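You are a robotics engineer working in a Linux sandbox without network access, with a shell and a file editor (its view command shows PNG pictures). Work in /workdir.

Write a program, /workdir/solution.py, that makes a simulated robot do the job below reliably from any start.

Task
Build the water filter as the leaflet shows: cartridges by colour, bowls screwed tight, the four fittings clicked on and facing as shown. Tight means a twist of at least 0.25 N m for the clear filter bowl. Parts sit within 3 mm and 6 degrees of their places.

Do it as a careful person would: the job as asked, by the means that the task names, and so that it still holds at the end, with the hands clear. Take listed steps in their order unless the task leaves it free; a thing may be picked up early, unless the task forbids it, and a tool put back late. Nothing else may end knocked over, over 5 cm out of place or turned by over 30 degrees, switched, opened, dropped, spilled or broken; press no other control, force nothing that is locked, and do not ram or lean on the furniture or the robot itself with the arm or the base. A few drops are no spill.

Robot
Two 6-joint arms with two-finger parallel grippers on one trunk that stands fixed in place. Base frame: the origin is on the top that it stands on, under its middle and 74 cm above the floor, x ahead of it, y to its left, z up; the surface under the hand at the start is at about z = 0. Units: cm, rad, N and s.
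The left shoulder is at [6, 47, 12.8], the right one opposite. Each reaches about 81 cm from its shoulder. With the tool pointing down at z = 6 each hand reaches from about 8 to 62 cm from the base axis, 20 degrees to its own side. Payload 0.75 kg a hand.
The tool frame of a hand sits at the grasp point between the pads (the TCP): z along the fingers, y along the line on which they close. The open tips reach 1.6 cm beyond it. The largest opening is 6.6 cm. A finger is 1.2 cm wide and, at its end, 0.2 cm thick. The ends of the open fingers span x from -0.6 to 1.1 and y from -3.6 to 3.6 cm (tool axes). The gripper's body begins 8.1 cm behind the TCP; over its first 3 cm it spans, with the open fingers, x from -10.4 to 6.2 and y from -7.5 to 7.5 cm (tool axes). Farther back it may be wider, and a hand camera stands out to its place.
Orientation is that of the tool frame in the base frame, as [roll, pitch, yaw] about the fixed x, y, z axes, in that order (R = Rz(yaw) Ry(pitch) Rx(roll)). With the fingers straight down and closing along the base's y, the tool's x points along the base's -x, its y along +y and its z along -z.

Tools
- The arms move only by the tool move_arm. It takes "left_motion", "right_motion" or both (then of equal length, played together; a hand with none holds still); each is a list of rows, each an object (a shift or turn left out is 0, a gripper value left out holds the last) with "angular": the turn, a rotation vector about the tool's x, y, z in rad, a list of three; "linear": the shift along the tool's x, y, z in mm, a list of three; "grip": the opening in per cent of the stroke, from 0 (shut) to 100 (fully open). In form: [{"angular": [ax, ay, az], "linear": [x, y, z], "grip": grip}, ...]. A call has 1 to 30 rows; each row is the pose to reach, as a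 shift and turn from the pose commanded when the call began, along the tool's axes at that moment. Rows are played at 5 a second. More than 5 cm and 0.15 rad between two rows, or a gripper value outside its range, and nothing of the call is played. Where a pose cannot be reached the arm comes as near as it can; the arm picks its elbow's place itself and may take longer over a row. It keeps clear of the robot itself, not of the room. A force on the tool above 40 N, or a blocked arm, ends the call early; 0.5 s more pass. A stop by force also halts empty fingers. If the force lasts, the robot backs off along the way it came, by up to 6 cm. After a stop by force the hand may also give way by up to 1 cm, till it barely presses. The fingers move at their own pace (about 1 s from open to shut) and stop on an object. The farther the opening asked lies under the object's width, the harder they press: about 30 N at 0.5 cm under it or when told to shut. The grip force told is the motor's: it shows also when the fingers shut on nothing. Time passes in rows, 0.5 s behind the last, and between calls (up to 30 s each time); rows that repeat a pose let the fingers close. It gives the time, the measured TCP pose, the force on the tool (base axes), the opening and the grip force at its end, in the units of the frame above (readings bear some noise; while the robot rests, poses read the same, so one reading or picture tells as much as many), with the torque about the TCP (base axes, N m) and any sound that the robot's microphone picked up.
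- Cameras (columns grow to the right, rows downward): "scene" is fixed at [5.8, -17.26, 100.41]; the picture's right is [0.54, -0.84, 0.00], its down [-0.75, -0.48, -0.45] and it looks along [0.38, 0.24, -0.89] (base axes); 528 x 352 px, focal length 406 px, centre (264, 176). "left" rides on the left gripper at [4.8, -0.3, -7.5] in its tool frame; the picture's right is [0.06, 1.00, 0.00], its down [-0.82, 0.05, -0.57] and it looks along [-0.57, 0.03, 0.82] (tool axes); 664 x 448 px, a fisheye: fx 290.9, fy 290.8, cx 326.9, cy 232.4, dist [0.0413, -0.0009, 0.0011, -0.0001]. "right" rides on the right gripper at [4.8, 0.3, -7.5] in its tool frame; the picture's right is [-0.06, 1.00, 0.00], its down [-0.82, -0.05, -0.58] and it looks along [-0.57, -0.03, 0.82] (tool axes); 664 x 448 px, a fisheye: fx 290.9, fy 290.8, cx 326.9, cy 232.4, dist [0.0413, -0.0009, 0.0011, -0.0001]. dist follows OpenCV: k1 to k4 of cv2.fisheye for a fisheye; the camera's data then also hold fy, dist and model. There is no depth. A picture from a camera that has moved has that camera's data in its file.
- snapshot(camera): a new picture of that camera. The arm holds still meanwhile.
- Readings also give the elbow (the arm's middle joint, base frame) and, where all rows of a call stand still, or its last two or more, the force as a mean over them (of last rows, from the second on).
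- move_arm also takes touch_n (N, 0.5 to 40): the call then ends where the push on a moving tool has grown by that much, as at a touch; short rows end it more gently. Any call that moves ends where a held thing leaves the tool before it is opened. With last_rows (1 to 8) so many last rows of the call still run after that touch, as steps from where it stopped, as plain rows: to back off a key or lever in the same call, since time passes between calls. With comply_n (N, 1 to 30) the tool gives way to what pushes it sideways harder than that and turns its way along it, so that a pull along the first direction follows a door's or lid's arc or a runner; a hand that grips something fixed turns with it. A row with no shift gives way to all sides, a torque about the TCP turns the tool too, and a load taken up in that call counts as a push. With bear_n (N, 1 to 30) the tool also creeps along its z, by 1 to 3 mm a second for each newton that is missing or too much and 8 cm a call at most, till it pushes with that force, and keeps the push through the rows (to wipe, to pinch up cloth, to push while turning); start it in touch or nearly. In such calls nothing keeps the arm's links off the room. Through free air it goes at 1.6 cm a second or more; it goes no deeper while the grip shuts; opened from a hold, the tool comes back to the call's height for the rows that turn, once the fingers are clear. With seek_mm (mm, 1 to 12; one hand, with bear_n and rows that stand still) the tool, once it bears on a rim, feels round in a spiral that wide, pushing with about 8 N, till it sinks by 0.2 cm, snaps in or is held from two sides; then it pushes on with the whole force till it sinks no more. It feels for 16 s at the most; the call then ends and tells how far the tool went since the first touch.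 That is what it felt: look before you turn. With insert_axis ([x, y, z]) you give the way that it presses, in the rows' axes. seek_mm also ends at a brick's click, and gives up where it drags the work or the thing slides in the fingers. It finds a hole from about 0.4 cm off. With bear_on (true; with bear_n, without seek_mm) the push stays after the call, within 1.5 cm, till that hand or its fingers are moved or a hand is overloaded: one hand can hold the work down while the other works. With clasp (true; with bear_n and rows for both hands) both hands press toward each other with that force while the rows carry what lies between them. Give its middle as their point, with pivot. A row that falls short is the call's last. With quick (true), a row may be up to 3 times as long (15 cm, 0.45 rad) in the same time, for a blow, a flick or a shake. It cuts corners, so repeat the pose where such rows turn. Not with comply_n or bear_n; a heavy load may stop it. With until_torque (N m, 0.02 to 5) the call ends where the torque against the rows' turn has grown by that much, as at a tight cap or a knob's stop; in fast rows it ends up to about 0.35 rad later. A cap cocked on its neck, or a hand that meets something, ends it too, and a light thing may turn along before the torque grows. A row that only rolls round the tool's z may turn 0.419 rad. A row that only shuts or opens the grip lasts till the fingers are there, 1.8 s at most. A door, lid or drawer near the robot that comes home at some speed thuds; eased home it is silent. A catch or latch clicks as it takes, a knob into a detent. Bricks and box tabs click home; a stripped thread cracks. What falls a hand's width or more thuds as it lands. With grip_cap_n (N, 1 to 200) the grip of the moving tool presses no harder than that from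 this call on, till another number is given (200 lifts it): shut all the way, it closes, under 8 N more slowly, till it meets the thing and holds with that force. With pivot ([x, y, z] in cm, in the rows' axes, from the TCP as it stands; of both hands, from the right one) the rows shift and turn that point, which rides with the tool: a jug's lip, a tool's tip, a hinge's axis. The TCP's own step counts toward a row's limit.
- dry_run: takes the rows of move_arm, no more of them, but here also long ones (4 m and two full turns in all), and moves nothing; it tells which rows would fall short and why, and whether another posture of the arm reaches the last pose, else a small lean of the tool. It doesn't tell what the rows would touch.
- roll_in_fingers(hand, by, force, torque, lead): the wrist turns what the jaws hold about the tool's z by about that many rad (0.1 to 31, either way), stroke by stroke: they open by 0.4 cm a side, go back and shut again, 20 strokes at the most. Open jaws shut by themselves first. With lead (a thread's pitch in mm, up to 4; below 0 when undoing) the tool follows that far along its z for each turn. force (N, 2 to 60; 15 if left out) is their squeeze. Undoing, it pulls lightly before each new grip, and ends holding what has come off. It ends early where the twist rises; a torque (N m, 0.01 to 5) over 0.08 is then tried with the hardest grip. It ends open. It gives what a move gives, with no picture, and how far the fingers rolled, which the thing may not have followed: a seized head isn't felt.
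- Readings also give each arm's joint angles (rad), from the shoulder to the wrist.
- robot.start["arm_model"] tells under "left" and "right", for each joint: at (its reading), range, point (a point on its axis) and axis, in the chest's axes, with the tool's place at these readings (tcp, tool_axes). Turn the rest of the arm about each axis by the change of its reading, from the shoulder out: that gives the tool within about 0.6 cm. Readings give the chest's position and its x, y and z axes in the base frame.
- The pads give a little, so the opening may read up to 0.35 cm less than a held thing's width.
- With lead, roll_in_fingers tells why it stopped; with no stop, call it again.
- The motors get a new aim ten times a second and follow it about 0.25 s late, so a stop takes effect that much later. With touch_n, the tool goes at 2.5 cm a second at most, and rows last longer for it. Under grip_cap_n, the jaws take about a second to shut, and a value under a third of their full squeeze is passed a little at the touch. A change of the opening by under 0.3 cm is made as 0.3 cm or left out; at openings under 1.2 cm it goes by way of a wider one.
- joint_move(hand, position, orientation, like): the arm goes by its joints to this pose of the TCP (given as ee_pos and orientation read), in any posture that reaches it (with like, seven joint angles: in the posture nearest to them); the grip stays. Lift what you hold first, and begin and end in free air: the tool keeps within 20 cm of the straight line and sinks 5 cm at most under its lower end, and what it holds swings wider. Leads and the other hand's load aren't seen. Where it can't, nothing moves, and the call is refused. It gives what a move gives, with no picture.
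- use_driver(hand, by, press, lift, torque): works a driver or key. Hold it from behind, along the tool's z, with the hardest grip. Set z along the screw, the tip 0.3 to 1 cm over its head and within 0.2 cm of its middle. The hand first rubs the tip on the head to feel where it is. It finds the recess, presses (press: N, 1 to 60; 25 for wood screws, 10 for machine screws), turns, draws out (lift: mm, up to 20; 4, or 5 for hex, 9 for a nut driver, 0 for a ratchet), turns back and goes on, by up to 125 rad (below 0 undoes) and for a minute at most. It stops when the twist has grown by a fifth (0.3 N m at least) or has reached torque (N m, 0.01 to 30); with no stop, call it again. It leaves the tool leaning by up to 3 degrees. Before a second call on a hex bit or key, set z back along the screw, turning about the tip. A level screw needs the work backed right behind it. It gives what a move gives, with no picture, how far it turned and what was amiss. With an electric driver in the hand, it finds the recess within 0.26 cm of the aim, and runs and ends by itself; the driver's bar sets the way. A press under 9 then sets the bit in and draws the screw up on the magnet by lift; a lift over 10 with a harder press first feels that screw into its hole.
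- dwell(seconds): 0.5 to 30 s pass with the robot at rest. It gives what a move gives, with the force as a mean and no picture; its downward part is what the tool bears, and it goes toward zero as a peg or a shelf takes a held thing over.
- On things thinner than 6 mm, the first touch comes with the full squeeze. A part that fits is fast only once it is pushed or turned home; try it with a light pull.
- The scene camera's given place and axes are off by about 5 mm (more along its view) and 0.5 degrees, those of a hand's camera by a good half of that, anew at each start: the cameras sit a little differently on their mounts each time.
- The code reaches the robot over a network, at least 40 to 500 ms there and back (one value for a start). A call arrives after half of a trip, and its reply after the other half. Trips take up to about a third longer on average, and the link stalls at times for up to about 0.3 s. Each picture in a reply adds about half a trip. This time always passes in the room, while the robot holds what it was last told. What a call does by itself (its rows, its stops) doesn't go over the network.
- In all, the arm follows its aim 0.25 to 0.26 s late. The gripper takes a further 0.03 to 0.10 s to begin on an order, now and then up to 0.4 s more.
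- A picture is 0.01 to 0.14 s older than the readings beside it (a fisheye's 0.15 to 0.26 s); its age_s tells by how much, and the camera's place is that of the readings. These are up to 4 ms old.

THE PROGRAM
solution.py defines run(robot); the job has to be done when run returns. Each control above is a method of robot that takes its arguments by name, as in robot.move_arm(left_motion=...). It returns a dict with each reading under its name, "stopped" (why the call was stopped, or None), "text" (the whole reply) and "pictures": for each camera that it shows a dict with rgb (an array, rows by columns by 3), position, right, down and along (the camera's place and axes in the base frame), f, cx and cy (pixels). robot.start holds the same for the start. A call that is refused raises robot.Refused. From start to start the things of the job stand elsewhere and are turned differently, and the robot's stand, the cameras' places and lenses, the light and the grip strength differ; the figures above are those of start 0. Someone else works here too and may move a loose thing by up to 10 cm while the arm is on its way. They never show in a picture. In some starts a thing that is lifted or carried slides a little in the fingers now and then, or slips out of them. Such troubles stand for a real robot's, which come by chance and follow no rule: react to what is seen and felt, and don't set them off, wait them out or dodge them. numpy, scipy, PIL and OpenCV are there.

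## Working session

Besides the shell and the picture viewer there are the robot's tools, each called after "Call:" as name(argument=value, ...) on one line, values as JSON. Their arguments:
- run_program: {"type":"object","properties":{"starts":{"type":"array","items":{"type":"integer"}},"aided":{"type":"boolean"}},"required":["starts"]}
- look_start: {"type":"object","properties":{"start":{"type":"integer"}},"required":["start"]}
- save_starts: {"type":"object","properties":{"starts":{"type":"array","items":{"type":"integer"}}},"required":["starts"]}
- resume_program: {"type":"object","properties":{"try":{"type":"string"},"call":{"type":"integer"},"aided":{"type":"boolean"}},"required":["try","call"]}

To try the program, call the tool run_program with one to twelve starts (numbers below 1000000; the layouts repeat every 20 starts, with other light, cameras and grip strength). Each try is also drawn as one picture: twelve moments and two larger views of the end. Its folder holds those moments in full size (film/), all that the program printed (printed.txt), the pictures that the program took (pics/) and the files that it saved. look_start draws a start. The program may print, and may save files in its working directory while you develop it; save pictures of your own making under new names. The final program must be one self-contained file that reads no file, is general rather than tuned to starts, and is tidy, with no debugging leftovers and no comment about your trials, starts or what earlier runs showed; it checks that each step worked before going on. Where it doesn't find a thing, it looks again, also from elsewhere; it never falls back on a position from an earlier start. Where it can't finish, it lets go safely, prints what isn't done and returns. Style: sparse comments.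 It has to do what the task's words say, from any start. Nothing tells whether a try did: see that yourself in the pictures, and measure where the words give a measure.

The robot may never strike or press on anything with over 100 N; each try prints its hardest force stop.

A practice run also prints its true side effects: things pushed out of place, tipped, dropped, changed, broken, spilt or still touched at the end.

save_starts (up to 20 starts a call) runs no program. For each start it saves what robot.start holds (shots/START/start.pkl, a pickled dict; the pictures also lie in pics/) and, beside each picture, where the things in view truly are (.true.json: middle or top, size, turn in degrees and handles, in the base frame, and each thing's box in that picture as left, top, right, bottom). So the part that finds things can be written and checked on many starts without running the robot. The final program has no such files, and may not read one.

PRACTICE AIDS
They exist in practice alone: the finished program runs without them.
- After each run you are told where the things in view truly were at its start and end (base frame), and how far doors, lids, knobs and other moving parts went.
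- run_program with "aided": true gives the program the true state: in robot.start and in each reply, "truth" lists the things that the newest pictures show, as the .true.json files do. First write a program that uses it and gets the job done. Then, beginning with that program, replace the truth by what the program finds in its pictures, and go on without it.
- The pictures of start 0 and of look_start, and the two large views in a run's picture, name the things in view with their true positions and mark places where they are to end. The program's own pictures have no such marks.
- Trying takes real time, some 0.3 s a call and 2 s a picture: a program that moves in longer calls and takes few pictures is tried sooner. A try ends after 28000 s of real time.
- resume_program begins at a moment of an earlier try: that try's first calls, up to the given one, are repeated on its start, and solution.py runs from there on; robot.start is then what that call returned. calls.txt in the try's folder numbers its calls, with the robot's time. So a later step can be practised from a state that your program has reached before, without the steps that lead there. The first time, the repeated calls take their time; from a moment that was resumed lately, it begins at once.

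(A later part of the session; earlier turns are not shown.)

```bash
cd /workdir && cat src/a_geom.py src/b_vision.py src/c_parts.py
```

```text
import cv2
import numpy as np
from scipy.spatial import ConvexHull
from scipy.spatial.transform import Rotation

X, Y, Z = np.eye(3)


def turn(w):
    return cv2.Rodrigues(np.array(w, float))[0]


def turn_of(R):
    return Rotation.from_matrix(R).as_rotvec()


def frame(p=(0, 0, 0), R=np.eye(3)):
    T = np.eye(4)
    T[:3, :3], T[:3, 3] = R, p
    return T


def inv(T):
    return frame(-T[:3, :3].T @ T[:3, 3], T[:3, :3].T)


def carry(T, P):
    return np.asarray(P, float) @ T[:3, :3].T + T[:3, 3]


def twist(x, about=(0, 0, 0)):
    """Shift x[:3] and turn x[3:6] about a point."""
    R = turn(x[3:6])
    return frame(x[:3] + about - R @ about, R)


def unit(v):
    return v / (np.linalg.norm(v, axis=-1, keepdims=True) + 1e-12)


def norm(v):
    return float(np.linalg.norm(v))


def gap(T, goal):
    """The shift and turn from one pose to another, in the axes they are given in."""
    return np.r_[goal[:3, 3] - T[:3, 3], turn_of(goal[:3, :3] @ T[:3, :3].T)]


def upright(p, yaw=0.0):
    return frame(p, turn(Z * yaw))


def pointing(heading, lean):
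    """The tool's axes with the fingers down, leaning toward a heading with the camera beneath."""
    return turn(Z * heading) @ turn(-Y * lean) @ np.diag([-1.0, 1, -1])


class Solid:
    """A convex piece of one colour."""

    def __init__(self, points, colour=None, weight=1.0):
        hull = ConvexHull(points)
        self.colour, self.weight = colour, weight
        self.points = hull.points[hull.vertices]
        self.centre = (self.points.min(0) + self.points.max(0)) / 2
        self.radius = np.linalg.norm(self.points - self.centre, axis=1).max()
        self.planes, face = np.unique(hull.equations.round(6), axis=0, return_inverse=True)
        face = face.ravel()
        f, k = np.nonzero(face[:, None] < face[hull.neighbors])
        self.faces = np.c_[face[f], face[hull.neighbors[f, k]]]
        self.a = hull.points[hull.simplices[f, (k + 1) % 3]]
        self.b = hull.points[hull.simplices[f, (k + 2) % 3]]

    def outline(self, eye, step):
        """Points on the silhouette, `step` radians apart, with their outward normals."""
        front = self.planes[:, :3] @ eye + self.planes[:, 3] > 0
        rim = front[self.faces[:, 0]] != front[self.faces[:, 1]]
        a, b = self.a[rim], self.b[rim]
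        n = np.cross(a - eye, b - eye)
        span = np.arctan2(np.linalg.norm(n, axis=1), np.sum((a - eye) * (b - eye), axis=1))
        n = unit(n) * np.sign(n @ (eye - self.centre))[:, None]
        run = np.cumsum(span)
        at = np.arange(step / 2, span.sum(), max(step, span.sum() / 160))
        i = np.searchsorted(run, at)
        return b[i] + (a[i] - b[i]) * ((run[i] - at) / span[i])[:, None], n[i]

    def hit(self, eye, rays):
        """Distance along each ray at which it enters the piece."""
        depth = np.full(len(rays), np.inf)
        to = self.centre - eye
        near = np.nonzero(to @ to - np.maximum(rays @ to, 0) ** 2 < self.radius ** 2)[0]
        slope = rays[near] @ self.planes[:, :3].T + 1e-12
        t = -(self.planes[:, :3] @ eye + self.planes[:, 3]) / slope
        enter = np.where(slope < 0, t, 0).max(1)
        through = enter < np.where(slope > 0, t, np.inf).min(1)
        depth[near[through]] = enter[through]
        return depth


def lathe(profile, colour=None, at=(0, 0, 0), axis=Z, weight=1.0, sides=32):
    """A convex solid of revolution from (radius, height) pairs."""
    u = unit(np.cross(axis, X if abs(axis[0]) < 0.9 else Y))
    a = np.arange(sides)[:, None] * 2 * np.pi / sides
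    circle = np.cos(a) * u + np.sin(a) * np.cross(axis, u)
    return Solid(np.vstack([circle * r + axis * h + at for r, h in profile]), colour, weight)


def block(low, high, colour=None, bevel=0.0, weight=1.0):
    """A box; a bevel rounds its edges."""
    signs = np.array([[x, y, z] for x in (-1, 1) for y in (-1, 1) for z in (-1, 1)])
    middle, half = np.add(low, high) / 2, np.subtract(high, low) / 2 - bevel
    ball = unit(np.array([[x, y, z] for x in (0, 1) for y in (0, 1) for z in (0, 1)][1:], float))
    return Solid(np.vstack([middle + s * (half + bevel * ball) for s in signs]), colour, weight)


class Tube:
    """A round bar along a path."""

    def __init__(self, path, radius, colour, weight=1.0):
        run = np.r_[0, np.cumsum(np.linalg.norm(np.diff(path, axis=0), axis=1))]
        at = np.arange(0, run[-1], radius / 2)
        self.path = np.array([np.interp(at, run, c) for c in np.transpose(path)]).T
        self.along = unit(np.gradient(self.path, axis=0))
        self.radius, self.colour, self.weight = radius, colour, weight

    def outline(self, eye, step):
        stride = max(1, round(2 * step * norm(self.path[0] - eye) / self.radius))
        path = self.path[::stride]
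        across = unit(np.cross(self.along[::stride], path - eye))
        back = self.radius * (eye - path) / np.sum((eye - path) ** 2, axis=1, keepdims=True)
        n = unit(np.vstack([back + across, back - across]))
        return np.vstack([path, path]) + self.radius * n, n

    def hit(self, eye, rays):
        to = self.path - eye
        ahead = rays @ to.T
        inside = self.radius ** 2 - np.sum(to ** 2, axis=1) + ahead ** 2
        return np.where((inside > 0) & (ahead > 0), ahead - np.sqrt(np.abs(inside)), np.inf).min(1)


COLOURS = {
    'red': (lambda r, g, b: r - np.maximum(g, b), 0.5),
    'blue': (lambda r, g, b: b - r, 0.45),
    'yellow': (lambda r, g, b: (r + g) / 2 - b, 0.35),
    'green': (lambda r, g, b: g - r, 0.25),
    'dark': (lambda r, g, b: -np.maximum(np.maximum(r, g), b), None),
    'white': (lambda r, g, b: 1.5 * np.minimum(np.minimum(r, g), b), None),
    'glass': (lambda r, g, b: 2 * (b - r), None),
    'grey': (lambda r, g, b: 5 * (r + b - 2 * g), None),
    'chrome': (lambda r, g, b: g + b, None),
}


class View:
    """A picture with its camera; `read` is the camera's pose as the robot tells it."""

    def __init__(self, picture):
        self.rgb = np.asarray(picture['rgb'], np.float32)
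        self.size = np.array(self.rgb.shape[1::-1])
        axes = np.array([picture[k] for k in ('right', 'down', 'along')], float).T
        self.read = frame(picture['position'], Rotation.from_matrix(axes).as_matrix())
        self.f = np.array([picture['f'], picture.get('fy', picture['f'])])
        self.c = np.array([picture['cx'], picture['cy']]) - 0.5
        self.dist = picture.get('dist')
        self.fisheye = picture.get('model') == 'fisheye'
        self.slopes = {}

    def bend(self, angle):
        if not self.fisheye:
            return np.tan(np.minimum(angle, 1.5))
        return angle * np.polyval(np.r_[self.dist[::-1], 1], angle ** 2)

    def pixel(self, P):
        off = np.hypot(P[..., 0], P[..., 1]) + 1e-12
        return P[..., :2] * (self.bend(np.arctan2(off, P[..., 2])) / off)[..., None] * self.f + self.c

    def ray(self, uv):
        xy = (np.asarray(uv, float) - self.c) / self.f
        table = np.linspace(0, 1.5, 600)
        angle = np.interp(np.linalg.norm(xy, axis=-1), self.bend(table), table)[..., None]
        return np.concatenate([unit(xy) * np.sin(angle), np.cos(angle)], axis=-1)

    def inside(self, uv, margin=4):
        ok = np.all((uv > margin) & (uv < self.size - 1 - margin), axis=-1)
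        return ok & (np.linalg.norm(uv - self.c, axis=-1) < self.size[0] / 2 - 8) if self.fisheye else ok

    def sample(self, uv):
        uv = uv.astype(np.float32)
        return cv2.remap(self.rgb, uv[..., 0], uv[..., 1], cv2.INTER_LINEAR, borderMode=cv2.BORDER_REPLICATE)

    def shade(self, colour, rgb=None):
        """How much each pixel is of a colour."""
        rgb = np.log((self.rgb if rgb is None else rgb) + 12)
        return COLOURS[colour][0](rgb[..., 0], rgb[..., 1], rgb[..., 2])

    def slope(self, colour):
        """The blurred gradient of a colour."""
        if colour not in self.slopes:
            shade, least = self.shade(colour), COLOURS[colour][1]
            shade = cv2.GaussianBlur(np.clip(shade, 0.3 * least, 1.5 * least) if least else shade, (0, 0), 1.8)
            self.slopes[colour] = np.dstack([cv2.Sobel(shade, cv2.CV_32F, *d) for d in ((1, 0), (0, 1))])
        return self.slopes[colour]


def first_hit(scene, rays):
    """For rays of the camera: the depth and colour of the first piece of the scene they meet."""
    depth, colour = np.full(len(rays), np.inf), np.full(len(rays), '', object)
    for pieces, T in scene:
        eye, local = inv(T)[:3, 3], rays @ T[:3, :3]
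        for piece in pieces:
            d = piece.hit(eye, local)
            nearer = d < depth
            depth[nearer], colour[nearer] = d[nearer], piece.colour
    return depth, colour


class Edges:
    """The visible outline of a model at pose T in the camera's frame."""

    def __init__(self, view, pieces, T, others=(), spacing=3.0):
        self.view = view
        eye = inv(T)[:3, 3]
        found = [(*p.outline(eye, spacing / view.f[0]), i) for i, p in enumerate(pieces) if p.colour and p.weight]
        P, N = np.vstack([f[0] for f in found]), np.vstack([f[1] for f in found])
        index = np.concatenate([np.full(len(f[0]), f[2]) for f in found])
        colour = np.array([p.colour for p in pieces], object)[index]
        Pc, Nc = carry(T, P), N @ T[:3, :3].T
        uv, depth = view.pixel(Pc), np.linalg.norm(Pc, axis=1)
        scene = [(pieces, T), *others]
        _, colour_in = first_hit(scene, unit(unit(Pc) - 2 * Nc / view.f[0]))
        depth_on, _ = first_hit(scene, unit(unit(Pc) + 0.3 * Nc / view.f[0]))
        depth_out, colour_out = first_hit(scene, unit(unit(Pc) + 3 * Nc / view.f[0]))
        seen = view.inside(uv) & (colour_in == colour) & (colour_out != colour) & (depth_on > depth - 0.05)
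        seen &= (depth_out > depth) | (np.not_equal(colour_out, None) & (depth_out > depth - 0.5))
        seen &= (colour != 'glass') | (colour_out != 'blue')
        along = view.pixel(Pc + 0.01 * unit(np.cross(Pc, Nc))) - uv
        normal = unit(along[:, ::-1] * [1, -1])
        normal *= np.sign(np.sum(normal * (view.pixel(Pc + 0.01 * Nc) - uv), axis=1))[:, None]
        self.P, self.uv, self.normal = P[seen], uv[seen], normal[seen]
        self.colour, self.index = colour[seen], index[seen]
        self.weight = np.array([p.weight for p in pieces])[self.index]

    def response(self, uv, reach):
        """Strength of an edge of the right kind at whole pixels along each normal."""
        steps = np.arange(-reach - 2, reach + 3)
        line = uv[:, None] + steps[:, None] * self.normal[:, None]
        side = self.normal[:, None, ::-1] * [1, -1]
        rgb = sum(self.view.sample(line + k * side) for k in (-1, 0, 1)) / 3
        change = np.linalg.norm(rgb[:, 2:] - rgb[:, :-2], axis=2)
        score = np.zeros((len(uv), 2 * reach + 1))
        for colour in set(self.colour):
            mine = self.colour == colour
            shade, least = self.view.shade(colour, rgb[mine]), COLOURS[colour][1]
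            score[mine] = shade[:, :-4] - shade[:, 4:]
            if colour == 'chrome':
                shade = np.log(rgb[mine] + 12)
                score[mine] = 2.5 * np.abs(shade[:, :-4] - shade[:, 4:]).max(2)
            if least:
                score[mine] *= np.clip(2 * shade[:, :-4] / least - 1, 0, 1) * np.clip(1.5 - shade[:, 4:] / np.maximum(shade[:, :-4], 0.01), 0.5, 1)
        return np.clip(score, 0, 0.6) * self.view.inside(line[:, 2:-2], 2), change

    def search(self, reach):
        """Looks along each normal for the edge; keeps its pixel and how sure it is."""
        score, change = self.response(self.uv, reach)
        left, mid, right = change[:, :-2], change[:, 1:-1], change[:, 2:]
        offset = np.arange(-reach, reach + 1)
        peak = score * (mid >= left) * (mid > right) * np.clip(mid / 12, 0, 1) * (mid / (mid.max(1, keepdims=True) + 1e-6)) ** 0.3
        i, k = np.arange(len(score)), np.argmax(peak * np.exp(-0.5 * (offset / reach) ** 2), axis=1)
        fine = 0.5 * (left[i, k] - right[i, k]) / np.minimum(left[i, k] - 2 * mid[i, k] + right[i, k], -1e-6)
        self.found = self.uv + (offset[k] + np.clip(fine, -0.5, 0.5))[:, None] * self.normal
        self.sure = np.clip((peak[i, k] - 0.08) / 0.2, 0, 1)

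    def tinted(self):
        """Where a piece that has no hue shows one."""
        hue = np.ptp(np.log(self.view.sample((self.uv - 3 * self.normal)[None])[0] + 12), axis=1)
        return (hue > 0.45) & np.isin(self.colour, ('dark', 'white', 'grey'))

    def pixels(self, T):
        return self.view.pixel(carry(T, self.P))

    def misfit(self, T):
        return np.sum((self.pixels(T) - self.found) * self.normal, axis=1)

    def support(self, uv):
        """For each of many placings of the outline: the share of it that lies on edges."""
        uv, score = uv.astype(np.float32), np.zeros(len(uv))
        for colour in set(self.colour):
            mine = self.colour == colour
            slope = cv2.remap(self.view.slope(colour), uv[:, mine, 0], uv[:, mine, 1], cv2.INTER_NEAREST)
            fall = -np.sum(slope * self.normal[mine], axis=2)
            score += np.clip(2.5 * (np.abs(fall) if colour == 'chrome' else fall), 0, 1) @ self.weight[mine]
        return score / (self.weight.sum() + 5)


class Fit:
    """Lays a model on a picture's edges.

    place(x) is its pose in the camera's frame, for `size` unknowns x of unit spread;
    others(T) lists what else is in view when it stands at T.
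    """

    def __init__(self, view, pieces, place, size, others, rough=True):
        self.place, self.x, self.cov = place, np.zeros(size), np.eye(size)
        self.share = self.count = 0

        def edges(spacing):
            T = place(self.x)
            return Edges(view, pieces, T, others(T), spacing)

        if rough:
            self.scatter(edges(5.0))
        for reach in (6, 4, 3, 2):
            self.edges = edges(3.0)
            if len(self.edges.P) < 10:
                return
            self.refine(self.edges, reach)
        self.good = (np.abs(self.edges.misfit(place(self.x))) < 1.2) & (self.edges.sure > 0.3) & ~self.edges.tinted()
        self.count = self.good @ self.edges.weight
        self.share = self.count / self.edges.weight.sum()

    def slopes(self, measure):
        now = measure(self.place(self.x))
        return now, np.array([measure(self.place(self.x + 1e-3 * d)) - now for d in np.eye(len(self.x))]) / 1e-3

    def scatter(self, edges):
        """Tries many placings along the unknowns that move the outline most."""
        if len(edges.P) < 6:
            return
        uv, J = self.slopes(edges.pixels)
        ways, size, _ = np.linalg.svd(J.reshape(len(J), -1), full_matrices=False)
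        ways = ways[:, size > 0.7 * np.sqrt(len(uv))]
        J, best, random = np.tensordot(ways.T, J, 1), np.zeros((1, ways.shape[1])), np.random.default_rng(0)
        for scale, count in ((1.3, 4000), (0.35, 1500), (0.12, 800)):
            tries = best[random.integers(len(best), size=count)] + scale * random.normal(size=(count, len(J)))
            tries = np.vstack([best, tries])
            score = edges.support(uv + np.tensordot(tries, J, 1)) - 0.004 * np.sum(tries ** 2, axis=1)
            best = tries[np.argsort(-score)[:20]]
        self.x = ways @ best[0]

    def refine(self, edges, reach):
        edges.search(reach)
        r, J = self.slopes(edges.misfit)
        step, least = np.zeros(len(J)), max(0.6, reach / 4)
        for width in np.geomspace(reach, least, 6):
            w = edges.sure * edges.weight / (1 + ((r + step @ J) / width) ** 2) ** 2 / (2 * least) ** 2
            self.cov = np.linalg.inv((J * w) @ J.T + np.eye(len(J)))
            step = -self.cov @ (J @ (w * r) + self.x)
        self.x = self.x + step


def scan(view, camera, pieces, cells, size, others):
    """The best supported pose in each cell of a level grid, the best first."""
    found = []
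    for cell in cells:
        T = inv(camera) @ cell
        if not view.inside(view.pixel(T[:3, 3]), 0):
            continue
        edges = Edges(view, pieces, T, others, spacing=4.0)
        if len(edges.P) < 12:
            continue
        steps = np.linspace(-size / 2, size / 2, int(size * view.f[0] / norm(T[:3, 3]) / 3) + 2)
        shifts = np.array([[x, y, 0] for x in steps for y in steps])
        score = edges.support(view.pixel(carry(T, edges.P) + (shifts @ camera[:3, :3])[:, None]))
        found.append((score.max(), frame(shifts[score.argmax()]) @ cell))
    return sorted(found, key=lambda f: -f[0])
class Kind:
    """A sort of part. Its frame stands under its middle, with x away from the robot when it is fitted."""

    def __init__(self, name, pieces, posts, grasp=(0, 0, 0), dip=1.5, width=0.0, rest=frame(), faces=False, wall=0.0):
        self.name, self.pieces, self.faces = name, pieces, faces
        self.wall = wall  # how far to the side of its middle it is taken
        self.posts = np.array(posts, float)  # upright cylinders round it: x, y, radius, top
        self.top = self.posts[:, 3].max()
        self.grasp, self.dip, self.width = np.array(grasp, float), dip, width  # the tips go `dip` below `grasp`
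        self.rest = rest  # how it stands on the mat


def cartridge(colour, name):
    return Kind(name + ' cartridge', [
        lathe([(1.84, 0), (1.84, 0.62)], 'white', weight=0.3),
        lathe([(1.8, 0.62), (1.8, 7.2)], colour),
        lathe([(1.84, 7.2), (1.84, 7.8)], 'white'),
        lathe([(0.6, 7.8), (0.6, 7.81)], 'dark'),
    ], [(0, 0, 1.85, 7.8)], (0, 0, 6.2), 1.5, 3.62)


CIRCLE = np.array([[np.cos(a), np.sin(a), 0] for a in np.linspace(0, 2 * np.pi, 49)])
ARCH = CIRCLE[:25, [0, 2, 1]]
RING = Kind('seal ring', [Tube(2.64 * CIRCLE + 0.24 * Z, 0.24, 'red')], [(0, 0, 2.9, 0.5)], (0, 0, 0.24), 0.6, 0.48, frame(0.74 * Z), wall=2.64)
CARTRIDGES = {'yellow': cartridge('yellow', 'yellow'), 'dark': cartridge('dark', 'black'), 'green': cartridge('green', 'green')}
PLUG = Kind('end plug', [
    lathe([(1.49, 1.04), (1.49, 1.32), (1.41, 1.4)], 'blue'),
    lathe([(0.79, 1.4), (0.79, 2.3), (0.69, 2.4)], 'blue'),
], [(0, 0, 1.5, 2.4)], (0, 0, 2.0), 0.5, 1.58, frame(0.1 * Z))
BOWL = Kind('bowl', [
    lathe([(2.9, 0), (2.9, 1.8)], 'blue'),
    lathe([(2.7, 1.8), (2.7, 9.1), (2.2, 9.6)], 'glass'),
], [(0, 0, 2.9, 9.6)], (0, 0, 8.0), 1.3, 5.4)
ELBOW = Kind('inlet elbow', [
    lathe([(0.99, 0), (0.99, 2.9), (0.68, 3.2)], 'grey'),
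    lathe([(0.81, 0), (0.81, 2.3)], 'grey', 2.4 * Z, Y),
    lathe([(0.64, 2.3), (0.64, 2.6)], 'blue', 2.4 * Z, Y),
], [(0, 0, 1, 3.2), (0, 1.8, 0.9, 3.2)], (0, 0.8, 2.4), 1.2, 3.6, faces=True)
GAUGE = Kind('gauge', [
    lathe([(0.98, 0), (0.98, 2.1)], 'dark'),
    lathe([(1.56, 0.81), (1.69, 0.68), (1.69, -0.66), (1.56, -0.79)], 'dark', 3.7 * Z, X),
    lathe([(1.49, -0.79), (1.49, -0.84)], 'white', 3.7 * Z, X),
], [(0, 0.8, 1, 5.4), (0, -0.8, 1, 5.4)], (0, 0, 3.7), 1.2, 3.38, faces=True)
LEVER = Kind('lever', [
    lathe([(0.975, 0), (0.975, 2.14)], 'red'),
    block((-3.4, -0.49, 2.0), (0.9, 0.49, 3.0), 'red', 0.29),
], [(0, 0, 1, 3), (-2.4, 0, 1, 3)], (0, 0, 1.5), 1.0, 1.95, faces=True)
SPOUT = Kind('spout', [
    lathe([(0.98, 0), (0.98, 2.2)], 'chrome'),
    Tube(np.vstack([2.2 * Z, 2.4 * ARCH[:13] + [-2.4, 0, 8.15], 1.25 * ARCH[12:] + [-3.95, 0, 9.3], [-5.2, 0, 8]]), 0.47, 'chrome'),
], [(0, 0, 1, 11), (-2.6, 0, 1, 11), (-5.2, 0, 1, 11)], (0, 0, 6.0), 1.5, 0.94, frame(R=turn(-0.085 * Y)), faces=True)

SLAB = 2.6
SOCKETS = [np.array([2.4, y, SLAB]) for y in (8.6, 0, -8.6)]
PINS = {kind: np.array([-4.41, y, SLAB]) for kind, y in ((ELBOW, 11.6), (GAUGE, 4.3), (LEVER, -4.3), (SPOUT, -11.6))}
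BASE = Kind('base', [
    block((-6.4, -13.8, 0.25), (6.4, 13.8, SLAB), 'white', 0.35, 0.5),
    *[block(s + [-5.007, -1.293, -0.01], s + [-3.313, 1.293, 0.01], c) for s, c in zip(SOCKETS, CARTRIDGES)],
    *[lathe([(0.487, 0), (0.487, 1.08), (0.365, 1.29)], 'yellow', p) for p in PINS.values()],
    *[lathe([(2.3, 0), (2.3, 1.4)], 'white', s, weight=0) for s in SOCKETS],
    *[lathe([(1.94, 1.415), (1.94, 1.425)], 'dark', s, weight=0.4) for s in SOCKETS],
], [(x, y, 3.4, SLAB) for x in (-3.5, 3.5) for y in np.linspace(-11, 11, 6)]
    + [(*s[:2], 2.3, SLAB + 1.9) for s in SOCKETS] + [(*p[:2], 0.5, SLAB + 1.3) for p in PINS.values()])

FINGER = [
    (np.array([[0.945, 0.03, 1.552], [0.915, 0.18, 1.5], [-0.049, -0.007, 1.465], [1.692, 2.073, -2.5],
               [-1.47, 0.381, -2.5], [2.0, 0.15, -2.5], [-1.17, 1.2, -2.5]]), 'dark'),
    (np.array([[2.3, 0.1, -2.2], [2.0, 2.2, -2.2], [-1.5, 0.25, -2.2], [3.4, 0.1, -5.2], [-2.8, 0.55, -5.4],
               [3.4, 2.6, -5.2], [2.2, 2.6, -8], [-2.8, 0.55, -8], [-2.8, 2.6, -8], [2.2, 0.5, -8]]), None),
]
HOUSING = np.array([(x, y, -8.1) for x in (-2.2, 2.2) for y in np.linspace(-7.5, 7.5, 9)]
                   + [(x, y, z) for x, z in ((6.2, -8.3), (5.2, -7.2)) for y in (-1, 1)]
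                   + [(x, y, z) for x, z in ((-10.4, -12), (-8.8, -10.5), (-6, -11), (-3.5, -9.3), (2.6, -12), (2.6, -16))
                      for y in (-2.4, 0, 2.4)])


def fingers(opening):
    return [Solid((points + Y * opening / 2) * [1, side, 1], colour) for side in (1, -1) for points, colour in FINGER]
```

```bash
cd /workdir && cat src/d_chain.py src/e_arm.py
```

```text
JOINTS = [0, 1, 3, 4, 5, 6]
ARM_SCALE = np.array([1, 1, 1, 20, 20, 20])


class Chain:
    """The geometry of one arm."""

    def __init__(self, start, side):
        model = start['arm_model'][side]
        chest = frame(start['chest position'], Rotation.from_matrix(np.transpose(start['chest axes'])).as_matrix())
        self.at, self.range = np.array(model['at'])[JOINTS], np.array(model['range'])[JOINTS]
        self.point = carry(chest, np.array(model['point'])[JOINTS])
        self.axis = unit(np.array(model['axis'])[JOINTS] @ chest[:3, :3].T)
        self.tool = chest @ frame(model['tcp'], Rotation.from_matrix(np.transpose(model['tool_axes'])).as_matrix())
        self.shoulder = self.point[1]

    def links(self, q):
        R, t, points, axes = np.eye(3), np.zeros(3), [], []
        for axis, point, angle in zip(self.axis, self.point, q - self.at):
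            points.append(R @ point + t)
            axes.append(R @ axis)
            R = R @ turn(axis * angle)
            t = points[-1] - R @ point
        return frame(t, R) @ self.tool, np.array(points), np.array(axes)

    def pose(self, q):
        return self.links(q)[0]

    def jacobian(self, q):
        T, points, axes = self.links(q)
        return T, np.vstack([np.cross(axes, T[:3, 3] - points).T, axes.T])

    def solve(self, goal, q):
        """The joint angles near q that come closest to a pose, and by how much they miss it."""
        for _ in range(60):
            T, J = self.jacobian(q)
            miss, J = ARM_SCALE * gap(T, goal), ARM_SCALE[:, None] * J
            if norm(miss) < 1e-3:
                break
            step = np.linalg.solve(J.T @ J + 0.2 * np.eye(6), J.T @ miss)
            q = np.clip(q + step * min(1, 0.4 / np.abs(step).max()), *self.range.T)
        return q, norm(miss)

    def load(self, q):
        """About what the arm's weight asks of the shoulder and the elbow, in N m."""
        T, p, axes = self.links(q)
        middles = np.array([0.25 * p[1] + 0.75 * p[2], (p[2] + p[4]) / 2, 0.55 * p[4] + 0.45 * T[:3, 3]])
        return np.array([np.sum(np.cross(middles[k - 1:] - p[k], -0.077 * Z) @ axes[k]) for k in (1, 2)])
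STROKE = 6.6
MAT = 1.0

# What is learnt of an arm from pictures of the base: joint offsets, sag, the hand's own error, the base's place.
DOUBT = np.r_[[0.035] * 6, [0.002] * 2, [0.1] * 3, [0.008] * 3, 2.0, 2.0, 0.3, 0.06]
DRIFT = np.r_[[0.0] * 8, [0.03] * 3, [0.0015] * 3, 0.02, 0.02, 0, 0.0005]
# Joint friction: how far each joint trails its aim, and the least step worth breaking it loose for.
TRAIL = np.array([2.2, 5.0, 6.5, 2.5, 5.5, 3.5]) * 1e-3
LEAST = np.array([0.6, 1.0, 1.0, 1.5, 1.5, 3.0]) * 1e-3
STIFFNESS = np.array([300, 240, 350, 80, 130, 80]) * 100  # N cm per rad


class Trouble(Exception):
    """A step didn't go as it should."""


class Arm:
    """One arm. Poses of its hand are those of the real fingers, not of the readings."""

    def __init__(self, robot, side):
        self.robot, self.side, self.sign = robot, side, 1 if side == 'left' else -1
        self.chain = Chain(robot.start, side)
        self.take(robot.start)
        self.aim, self.aim_known = self.q, False
        self.bias = np.zeros((2, 6))
        self.told_mount = inv(self.chain.pose(self.q)) @ View(robot.start['pictures'][side]).read
        self.mount, self.mount_share = self.told_mount, 0
        self.x, self.doubt = np.zeros(len(DOUBT)), np.diag(DOUBT ** 2)
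        self.width, self.held, self.hold = STROKE, None, None

    def take(self, reply):
        def read(name):
            return np.array(reply[f'{self.side}_{name}'], float)

        tool = frame(read('ee_pos'), Rotation.from_euler('xyz', read('orientation')).as_matrix())
        self.q = self.chain.solve(tool, read('joint angles')[JOINTS])[0]
        self.opening, self.force, self.torque = float(read('opening')), read('wrist_force'), read('torque')
        self.reply = reply

    def offsets(self, q, x):
        return x[:6] + np.r_[0, x[6:8] * (self.chain.load(q) - (6, 3)), 0, 0, 0]

    def hand(self, q=None, x=None):
        q, x = self.q if q is None else q, self.x if x is None else x
        return self.chain.pose(q + self.offsets(q, x)) @ twist(x[8:14])

    def base(self, x=None):
        x = self.x if x is None else x
        return upright(x[14:17], x[17])

    def joints(self, hand, q):
        """The readings at which the hand has a pose, and by how much that is out of reach."""
        true, miss = self.chain.solve(hand @ inv(twist(self.x[8:14])), q + self.x[:6])
        return true - self.offsets(true - self.x[:6], self.x), miss

    def reaches(self, hand, bend=0.6):
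        to = hand[:3, 3] - 20 * hand[:3, 2] - self.chain.shoulder
        if not 17 < norm(to) < 60:
            return False
        waist = np.pi / 2 + self.sign * np.arctan2(to[1], to[0])
        q, miss = self.joints(hand, np.array([waist, 0.3, 1.3, 0, 1.2, 0]))
        return miss < 0.05 and q[2] > bend and np.all((q > self.chain.range[:, 0] + 0.1) & (q < self.chain.range[:, 1] - 0.1))

    def lag(self, q, way):
        """Where the joints come to rest, relative to their aims, after moving in the given ways."""
        load = self.chain.load(q)[0]
        middle, trail = self.bias.mean(0), TRAIL + (self.bias[0] - self.bias[1]) / 2
        middle[1:3] += 3.1e-3 * load + 3e-3, 6e-3
        trail[1] += 2.05e-3 * abs(load)
        return middle - way * trail

    def call(self, control, **how):
        """Runs a control that leaves the motors' aim unknown."""
        self.take(getattr(self.robot, control)(**how))
        self.aim, self.aim_known = self.q - self.lag(self.q, 0), False
        return self.reply

    def send(self, aims, **how):
        """Plays joint aims; tells whether all were played."""
        poses = [self.chain.pose(self.aim)]
        for aim in aims:
            last, step = poses[-1], gap(poses[-1], self.chain.pose(aim))
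            parts = int(max(norm(step[:3]) / 4.8, norm(step[3:]) / 0.145)) + 1
            poses += [twist(step * (k + 1) / parts, last[:3, 3]) @ last for k in range(parts)]
        for first in range(0, len(poses) - 1, 30):
            steps = [inv(poses[first]) @ T for T in poses[first + 1:first + 31]]
            rows = [{'linear': (10 * T[:3, 3]).tolist(), 'angular': turn_of(T[:3, :3]).tolist(),
                     'grip': 100 * self.width / STROKE} for T in steps]
            known = self.aim_known
            reply = self.call('move_arm', **{self.side + '_motion': rows}, **how)
            if reply['stopped'] or 'out of reach' in reply['text'] or 'bear_n' in how:
                return False
            self.aim, self.aim_known = aims[-1], known
        return True

    def jump(self, aim):
        """In free air: sets the motors' aim outright."""
        T = self.chain.pose(aim)
        self.call('joint_move', hand=self.side, position=T[:3, 3].tolist(), like=np.insert(aim, 2, 0).tolist(),
                  orientation=Rotation.from_matrix(T[:3, :3]).as_euler('xyz').tolist())
        self.aim, self.aim_known = aim, True

    def learn(self, goal, way, gain):
        off = gain * np.clip(self.q - goal, -0.012, 0.012) * (np.abs(way) == 1)
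        self.bias += off * np.array([1 - 0.5 * way, 1 + 0.5 * way])

    def course(self, hands):
        """The aims that lead the hand through poses against the joints' friction; where and how the joints arrive."""
        q, way, aims = self.q, np.zeros(6), []
        for hand in hands:
            goal, miss = self.joints(hand, q)
            if miss > 0.5:
                raise Trouble(f'the {self.side} arm cannot reach {hand[:3, 3].round()}')
            way, q = np.clip(way + (goal - q) / (2 * LEAST), -1, 1), goal
            aims.append(q - self.lag(q, way))
        return aims, q, way

    def follow(self, hands, free=True, **how):
        aims, q, way = self.course(hands)
        done = self.send(aims + aims[-1:] * 2 + [q - self.lag(q, 0)], **how)
        if done and free:
            self.learn(q, way, 0.1)
        return done

    def give(self, q, force, torque=0.0):
        """How far the joints yield when the hand pushes straight down and twists about the upright."""
        return self.chain.jacobian(q)[1].T @ np.r_[-force * Z, 100 * torque * Z] / STIFFNESS

    def press(self, goal, force):
        """Pushes straight down toward a pose, up to a force, and eases off again."""
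        start = self.hand()
        shares = np.linspace(0, 1, 9)[1:]
        aims, q, _ = self.course([twist(gap(start, goal) * s, start[:3, 3]) @ start for s in shares])
        give, rest = self.give(q, force), q - self.lag(q, 0)
        rising = [aim + s * give for aim, s in zip(aims, shares)]
        return self.send(rising + rising[-1:] * 3 + [rest + give / 2, rest])

    def move(self, *goals, step=2.0, **how):
        """Moves in straight lines, easing in and out."""
        hands = [self.hand()]
        for goal in goals:
            start, way = hands[-1], gap(hands[-1], goal)
            rows = max(norm(way[:3]) / step, norm(way[3:]) / 0.09)
            shares = np.linspace(0, 1, int(1.25 * rows) + 2)[1:]
            shares -= 0.08 * np.sin(2 * np.pi * shares)
            hands += [twist(way * s, start[:3, 3]) @ start for s in shares]
        return self.follow(hands[1:], **how)

    def settle(self, goal, within, point=(0, 0, 0), tries=4):
        """In free air: nudges the hand till a point that rides with it is where the goal puts it."""
        for nudges in range(tries + 1):
            hand = self.hand()
            off = carry(goal, point) - carry(hand, point)
            there = norm(off[:2]) < within * (1 + nudges / 4) and abs(off[2]) < 0.1 + within and norm(gap(hand, goal)[3:]) < 0.02
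            log('      settle', off * 10)
            if there or nudges == tries:
                break
            q = self.joints(goal, self.q)[0]
            way = np.sign(q - self.q) * (np.abs(q - self.q) > LEAST)
            self.jump(q - self.lag(q, way))
            self.learn(q, way, 0.2)
        if nudges:
            self.jump(self.q - self.lag(self.q, 0))
        return there

    def regain(self):
        if not self.aim_known:
            self.jump(self.aim)

    def grip(self, width, force=200):
        self.width = float(np.clip(width, 0, STROKE))
        self.send([self.aim] * 3, grip_cap_n=force)

    def look(self):
        view = View(self.robot.snapshot(camera=self.side)['pictures'][self.side])
        self.q = view.q = self.chain.solve(view.read @ inv(self.told_mount), self.q)[0]
        view.arm, view.fingers = self, fingers(self.opening)
        return view

    def camera(self, view, x=None):
        return self.hand(view.q, x) @ self.mount

    def find_fingers(self, view):
        """Measures where the camera sits on the hand."""
        spread = np.array([0.3, 0.3, 0.35, 0.005, 0.005, 0.005])
        fit = Fit(view, view.fingers, lambda x: twist(x * spread) @ inv(self.told_mount), 6, lambda T: [])
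        if fit.share > self.mount_share:
            self.mount, self.mount_share = inv(fit.place(fit.x)), fit.share
        return fit
```

```bash
cd /workdir && cat src/f_bench.py src/g_job.py
```

```text
KIT = {RING: 3, PLUG: 3, CARTRIDGES['yellow']: 1, CARTRIDGES['green']: 1, LEVER: 1, BOWL: 3,
       CARTRIDGES['dark']: 1, GAUGE: 1, ELBOW: 1, SPOUT: 1}


class Thing:
    """A part: loose at `pose` in the robot's frame, or fitted at `seat` in the base's."""

    def __init__(self, kind, pose):
        self.kind, self.pose, self.seat = kind, pose, None

    def at(self, arm):
        return self.pose if self.seat is None else arm.base() @ self.seat


class Bench:
    """Keeps track of what stands where."""

    def __init__(self, robot):
        self.robot, self.things = robot, []
        self.left, self.right = self.arms = [Arm(robot, side) for side in ('left', 'right')]

    def standing(self, arm, skip=None):
        """The base and the parts that aren't in the hand, with their poses."""
        parts = [(t.kind, t.at(arm)) for t in self.things if t is not skip and t is not arm.held]
        return parts if skip is BASE else [(BASE, arm.base()), *parts]

    def scene(self, view, skip=None, camera=None):
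        """All that a hand's picture shows but one thing, in the camera's frame."""
        arm = view.arm
        back = inv(arm.camera(view) if camera is None else camera)
        scene = [(view.fingers, inv(arm.mount))] + [(kind.pieces, back @ T) for kind, T in self.standing(arm, skip)]
        if arm.held and arm.held is not skip:
            scene.append((arm.held.kind.pieces, inv(arm.mount) @ arm.hold))
        return scene

    def see_base(self, view):
        """Improves what the arm knows of itself and of the base's place; tells whether the base was seen."""
        arm = view.arm
        arm.doubt = arm.doubt + np.diag(DRIFT ** 2)
        root = np.linalg.cholesky(arm.doubt)

        def place(z):
            x = arm.x + root @ z
            return inv(arm.camera(view, x)) @ arm.base(x)

        fit = Fit(view, BASE.pieces, place, len(root), lambda T: self.scene(view, BASE, arm.base() @ inv(T)))
        seen = fit.share > 0.5 and fit.count > 40
        if seen:
            arm.x, arm.doubt = arm.x + root @ fit.x, root @ fit.cov @ root.T
        return seen

    def measure(self, view, thing, spread, lean=0.008):
        """Fits a standing part near where it is thought to be; gives its pose and the fit."""
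        arm, kind = view.arm, thing.kind
        pose, back, others = thing.at(arm), inv(arm.camera(view)), self.scene(view, thing)
        lean = max(lean, 0.03) if kind is SPOUT else lean
        spreads = np.array([spread, spread, min(spread, 0.2), lean, lean, 0.25 * spread * kind.faces])

        def posed(x):
            return twist(x * spreads, pose[:3, 3]) @ pose

        fit = Fit(view, kind.pieces, lambda x: back @ posed(x), 6, lambda T: others)
        return posed(fit.x), fit

    def see(self, view, thing, spread):
        pose, fit = self.measure(view, thing, spread)
        seen = fit.share > 0.4 and fit.count > 25
        if seen:
            thing.pose = pose
        return seen

    def see_held(self, view, spread=0.25):
        """Measures how the part sits in the fingers."""
        arm = view.arm
        others = self.scene(view, arm.held)
        spreads = spread * np.array([1, 0.4, 1, 0.12, 0.3, 0.12])
        fit = Fit(view, arm.held.kind.pieces, lambda x: inv(arm.mount) @ twist(x * spreads) @ arm.hold, 6, lambda T: others)
        seen = fit.share > 0.4 and fit.count > 25
        if seen:
            arm.hold = arm.mount @ fit.place(fit.x)
        return seen

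    def missing(self, kind):
        return KIT[kind] - sum(t.kind is kind for t in self.things)

    def room(self, arm, points, skip=None):
        """How far each point is from the things that stand about."""
        posts = np.vstack([np.c_[carry(T, np.c_[k.posts[:, :2], k.posts[:, 3]]), k.posts[:, 2]]
                           for k, T in self.standing(arm, skip)])
        beside = np.linalg.norm(points[:, None, :2] - posts[:, :2], axis=2) - posts[:, 3]
        above = points[:, None, 2] - posts[:, 2]
        return np.where((beside > 0) & (above > 0), np.hypot(beside, above), np.maximum(beside, above)).min(1)

    def search(self, view, turns=(0.0,)):
        """Looks all over a picture for the parts that haven't been found."""
        arm = view.arm
        camera, base, others = arm.camera(view), arm.base(), self.scene(view)
        grid = np.array([[x, y, 0] for x in np.arange(-22.5, 35, 5) for y in np.arange(-35, 36, 5)])
        grid = grid[np.linalg.norm(grid, axis=1) < 33] + [*camera[:2, 3], base[2, 3]]
        for kind in KIT:
            if not self.missing(kind):
                continue
            free = grid[self.room(arm, grid) > -1.5]
            cells = [upright(p, arm.x[17] + a) @ kind.rest for p in free for a in (turns if kind.faces else (0.0,))]
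            for score, pose in scan(view, camera, kind.pieces, cells, 5.0, others[:1])[:6]:
                if score < 0.3 or not self.missing(kind) or self.room(arm, pose[None, :3, 3])[0] < 1.2:
                    continue
                thing = Thing(kind, pose)
                thing.pose, fit = self.measure(view, thing, 0.5)
                if fit.share > 0.66 and fit.count > 25:
                    self.things.append(thing)
HIGH = 17.5


def pose(p, heading=0.0, lean=0.0):
    return frame(p, pointing(np.radians(heading), np.radians(lean)))


def raised(T, by):
    return frame(Z * by) @ T


class Job(Bench):

    def park(self, arm):
        self.travel(arm, pose((24, 36 * arm.sign, 25), -20 * arm.sign))

    def lowest(self, arm, hand):
        """The lowest point of the hand and its load."""
        low = hand[2, 3] - 1.7
        if arm.held:
            low = min(low, (hand @ arm.hold)[2, 3] - 0.3)
        return low

    def within_reach(self, arm, hand):
        """The pose, drawn toward the shoulder as far as it has to be."""
        for _ in range(30):
            if arm.reaches(hand, 0.5):
                break
            to = unit((arm.chain.shoulder - hand[:3, 3] + 20 * hand[:3, 2]) * [1, 1, 0])
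            hand = frame(to if norm(hand[:2, 3] - arm.chain.shoulder[:2]) > 35 else -to) @ hand
        return hand

    def travel(self, arm, goal):
        """Goes to a pose over the top of all that stands in between."""
        start = arm.hand()
        way = gap(start, goal)
        line = start[:3, 3] + np.linspace(0, 1, 20)[:, None] * way[:3]
        tops = [T[2, 3] + kind.top for kind, T in self.standing(arm)
                if np.linalg.norm(line[:, :2] - T[:2, 3], axis=1).min() < (18 if kind is BASE else 11)]
        clear = max(tops, default=MAT) + 2.0 if self.things else HIGH - 1.7
        up, down = (raised(T, max(0, clear - self.lowest(arm, T))) for T in (start, goal))
        if up[2, 3] > start[2, 3] + 0.5:
            arm.move(self.within_reach(arm, up))
        arm.regain()
        stops = [self.within_reach(arm, down)] if down[2, 3] > goal[2, 3] + 0.1 else []
        if not arm.move(*stops, goal):
            raise Trouble(f'the {arm.side} arm was stopped on its way: {arm.reply["stopped"]}')

    def visit(self, arm, x, y, z, heading, lean):
        """Takes a picture from a pose that is given for the left hand, relative to the base."""
        self.travel(arm, self.within_reach(arm, arm.base() @ pose((x, y * arm.sign, z), heading * arm.sign, lean)))
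        return arm.look()

    def find_base(self):
        view = View(self.robot.snapshot(camera='scene')['pictures']['scene'])
        cells = [upright((x, y, MAT), yaw) for x in range(15, 66, 10) for y in range(-30, 31, 10) for yaw in np.linspace(-0.6, 0.6, 13)]
        for _, guess in scan(view, view.read, BASE.pieces, cells, 10, [])[:4]:
            for arm in self.arms:
                arm.x[14:] = *guess[:3, 3], turn_of(guess[:3, :3])[2]
            view = self.visit(self.left, -1, 8, 18, 0, 0)
            self.left.find_fingers(view)
            if self.see_base(view):
                return
        raise Trouble('the base was not found')

    def calibrate(self, arm):
        seen = 0
        for place in ((-1, 8, 18, 0, 0), (2, 6, 17, -50, 5), (2, -2, 17, -55, 35), (-2, 8, 17, -95, 15), (-9, 4, 17, 20, 20)):
            view = self.visit(arm, *place)
            arm.find_fingers(view)
            seen += self.see_base(view)
        if seen < 3 or arm.mount_share < 0.75:
            raise Trouble(f'the {arm.side} camera could not be calibrated')

    def survey(self, arm):
        views = [self.visit(arm, *place) for place in ((-11, 4, 18, 0, 0), (-11, 24, 18, 0, 0), (1, 26, 18, 0, 0))]
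        for view in views:
            self.see_base(view)
        for view in views:
            self.search(view)

    def refind(self, arm, thing):
        """Looks round the place where a part was last seen."""
        self.things.remove(thing)
        for x, y in ((0, 0), (-7, 0), (6, 0), (0, 9), (0, -9)):
            self.travel(arm, self.within_reach(arm, pose(np.r_[thing.pose[:2, 3] + (x - 2, y), HIGH + 2])))
            view = arm.look()
            self.see_base(view)
            self.search(view)
            if not self.missing(thing.kind):
                return self.things[-1]

    def prepare(self):
        for arm in self.arms:
            self.park(arm)
        self.find_base()
        for arm in self.arms:
            self.calibrate(arm)
            self.survey(arm)
            self.park(arm)

    def grasp(self, kind, T, heading, lean):
        """The hand's pose on a part that stands at T."""
        R = pointing(np.radians(heading), np.radians(lean))
        depth = 1.55 - (kind.dip - 0.5 * np.sin(np.radians(lean))) / np.cos(np.radians(lean))
        depth = max(depth, 0.3)
        return frame(carry(T, kind.grasp) - R @ [0.25 + 0.13 * depth, -kind.wall, depth], R)

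    def strain(self, arm, hand, rise, opening, skip):
        """How awkward it is to work at a pose and to lift from it."""
        wrist = hand[:3, 3] - 20 * hand[:3, 2] - arm.chain.shoulder
        far, near = max(norm(wrist), norm(wrist + Z * rise)), norm(wrist[:2])
        jaws = np.vstack([(points + Y * opening / 2) * [1, side, 1] for points, _ in FINGER for side in (1, -1)])
        points = carry(hand, np.vstack([jaws[jaws[:, 2] < 0], HOUSING]))
        behind = 15 - carry(inv(arm.base()), points)[:, 0].max()
        room = min(self.room(arm, points, skip).min(), points[:, 2].min() - MAT, behind)
        if far > 59 or near < 14 or room < 0.2:
            return np.inf
        return max(0, far - 53) ** 2 / 5 + max(0, 24 - near) / 3 + 2 * max(0, 1.8 - room) ** 2

    def plan(self, thing, seat, rise, arms=None):
        """The arm, the lean of its hand, and the headings at which to take a part and to fit it."""
        kind, options = thing.kind, []
        opening = min(STROKE, kind.width + 1.6)
        for arm in arms or self.arms:
            goal, yaw = arm.base() @ seat, np.degrees(arm.x[17])
            for lean in range(0, 51, 5):
                def best(T, headings, rise, bent):
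                    return min((self.strain(arm, self.grasp(kind, T, h, lean), rise, opening, thing) + abs(h - yaw) / bent, h)
                               for h in headings)

                if kind.faces:
                    take, put = best(thing.pose, [heading_of(thing.pose)], 4, 60), best(goal, [yaw], rise, 60)
                else:
                    take = best(thing.pose, yaw + np.arange(-50, 51, 10), 4, 30)
                    put = best(goal, yaw - arm.sign * np.arange(-10, 81, 5), rise, 60)
                options.append((take[0] + put[0] + abs(lean - 5) / 10, len(options), arm, lean, take[1], put[1]))
        cost, _, *choice = min(options)
        if not np.isfinite(cost):
            raise Trouble(f'no hand can take the {kind.name} to its place')
        return choice

    def pick(self, arm, thing, heading, lean, width=0.0, force=200):
        kind = thing.kind

        def goal():
            return self.grasp(kind, thing.pose, heading_of(thing.pose) if kind.faces else heading, lean)

        over = min(kind.top - kind.grasp[2], 2.0) + kind.dip + 1.0
        arm.width = min(STROKE, kind.width + 1.8)
        self.travel(arm, raised(goal(), over))
        for height, spread in ((over, 0.8), (0.45, 0.25)):
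            if height < over:
                arm.move(raised(goal(), height), step=0.8)
            view = arm.look()
            self.see_base(view)
            if not self.see(view, thing, spread):
                raise Trouble(f'the {kind.name} is not where it was')
            arm.settle(raised(goal(), height), 0.2, tries=2)
        arm.settle(goal(), 0.08, 1.0 * Z)
        arm.grip(width, force)
        arm.held, arm.hold = thing, inv(arm.hand()) @ thing.pose

    def centred(self, arm, seat, heading):
        """The hand's pose that puts what it holds on a seat."""
        if arm.held.kind.faces:
            return seat @ inv(arm.hold)
        hand = seat @ inv(arm.hold)
        across = hand[:3, 1]
        return twist(np.r_[0, 0, 0, seat[:3, 2] * (np.radians(heading) - np.arctan2(-across[0], across[1]))], seat[:3, 3]) @ hand

    def align(self, arm, seat, heading, height, within):
        """Brings the held part over its seat by sight."""
        for _ in range(5):
            view = arm.look()
            self.see_base(view)
            if not self.see_held(view):
                raise Trouble(f'the {arm.held.kind.name} is not seen in the hand')
            goal = raised(self.centred(arm, arm.base() @ seat, heading), height)
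            off = (goal @ arm.hold - arm.hand() @ arm.hold)[:3, 3]
            log('   off', off, gap(arm.hand(), goal)[3:] * 1e3)
            close = norm(off[:2]) < 0.25 and abs(off[2]) < 0.5
            if arm.settle(goal, within, arm.hold[:3, 3]) and close:
                return goal
        raise Trouble(f'the {arm.held.kind.name} would not line up')


def heading_of(T):
    return float(np.degrees(np.arctan2(T[1, 0], T[0, 0])))
```

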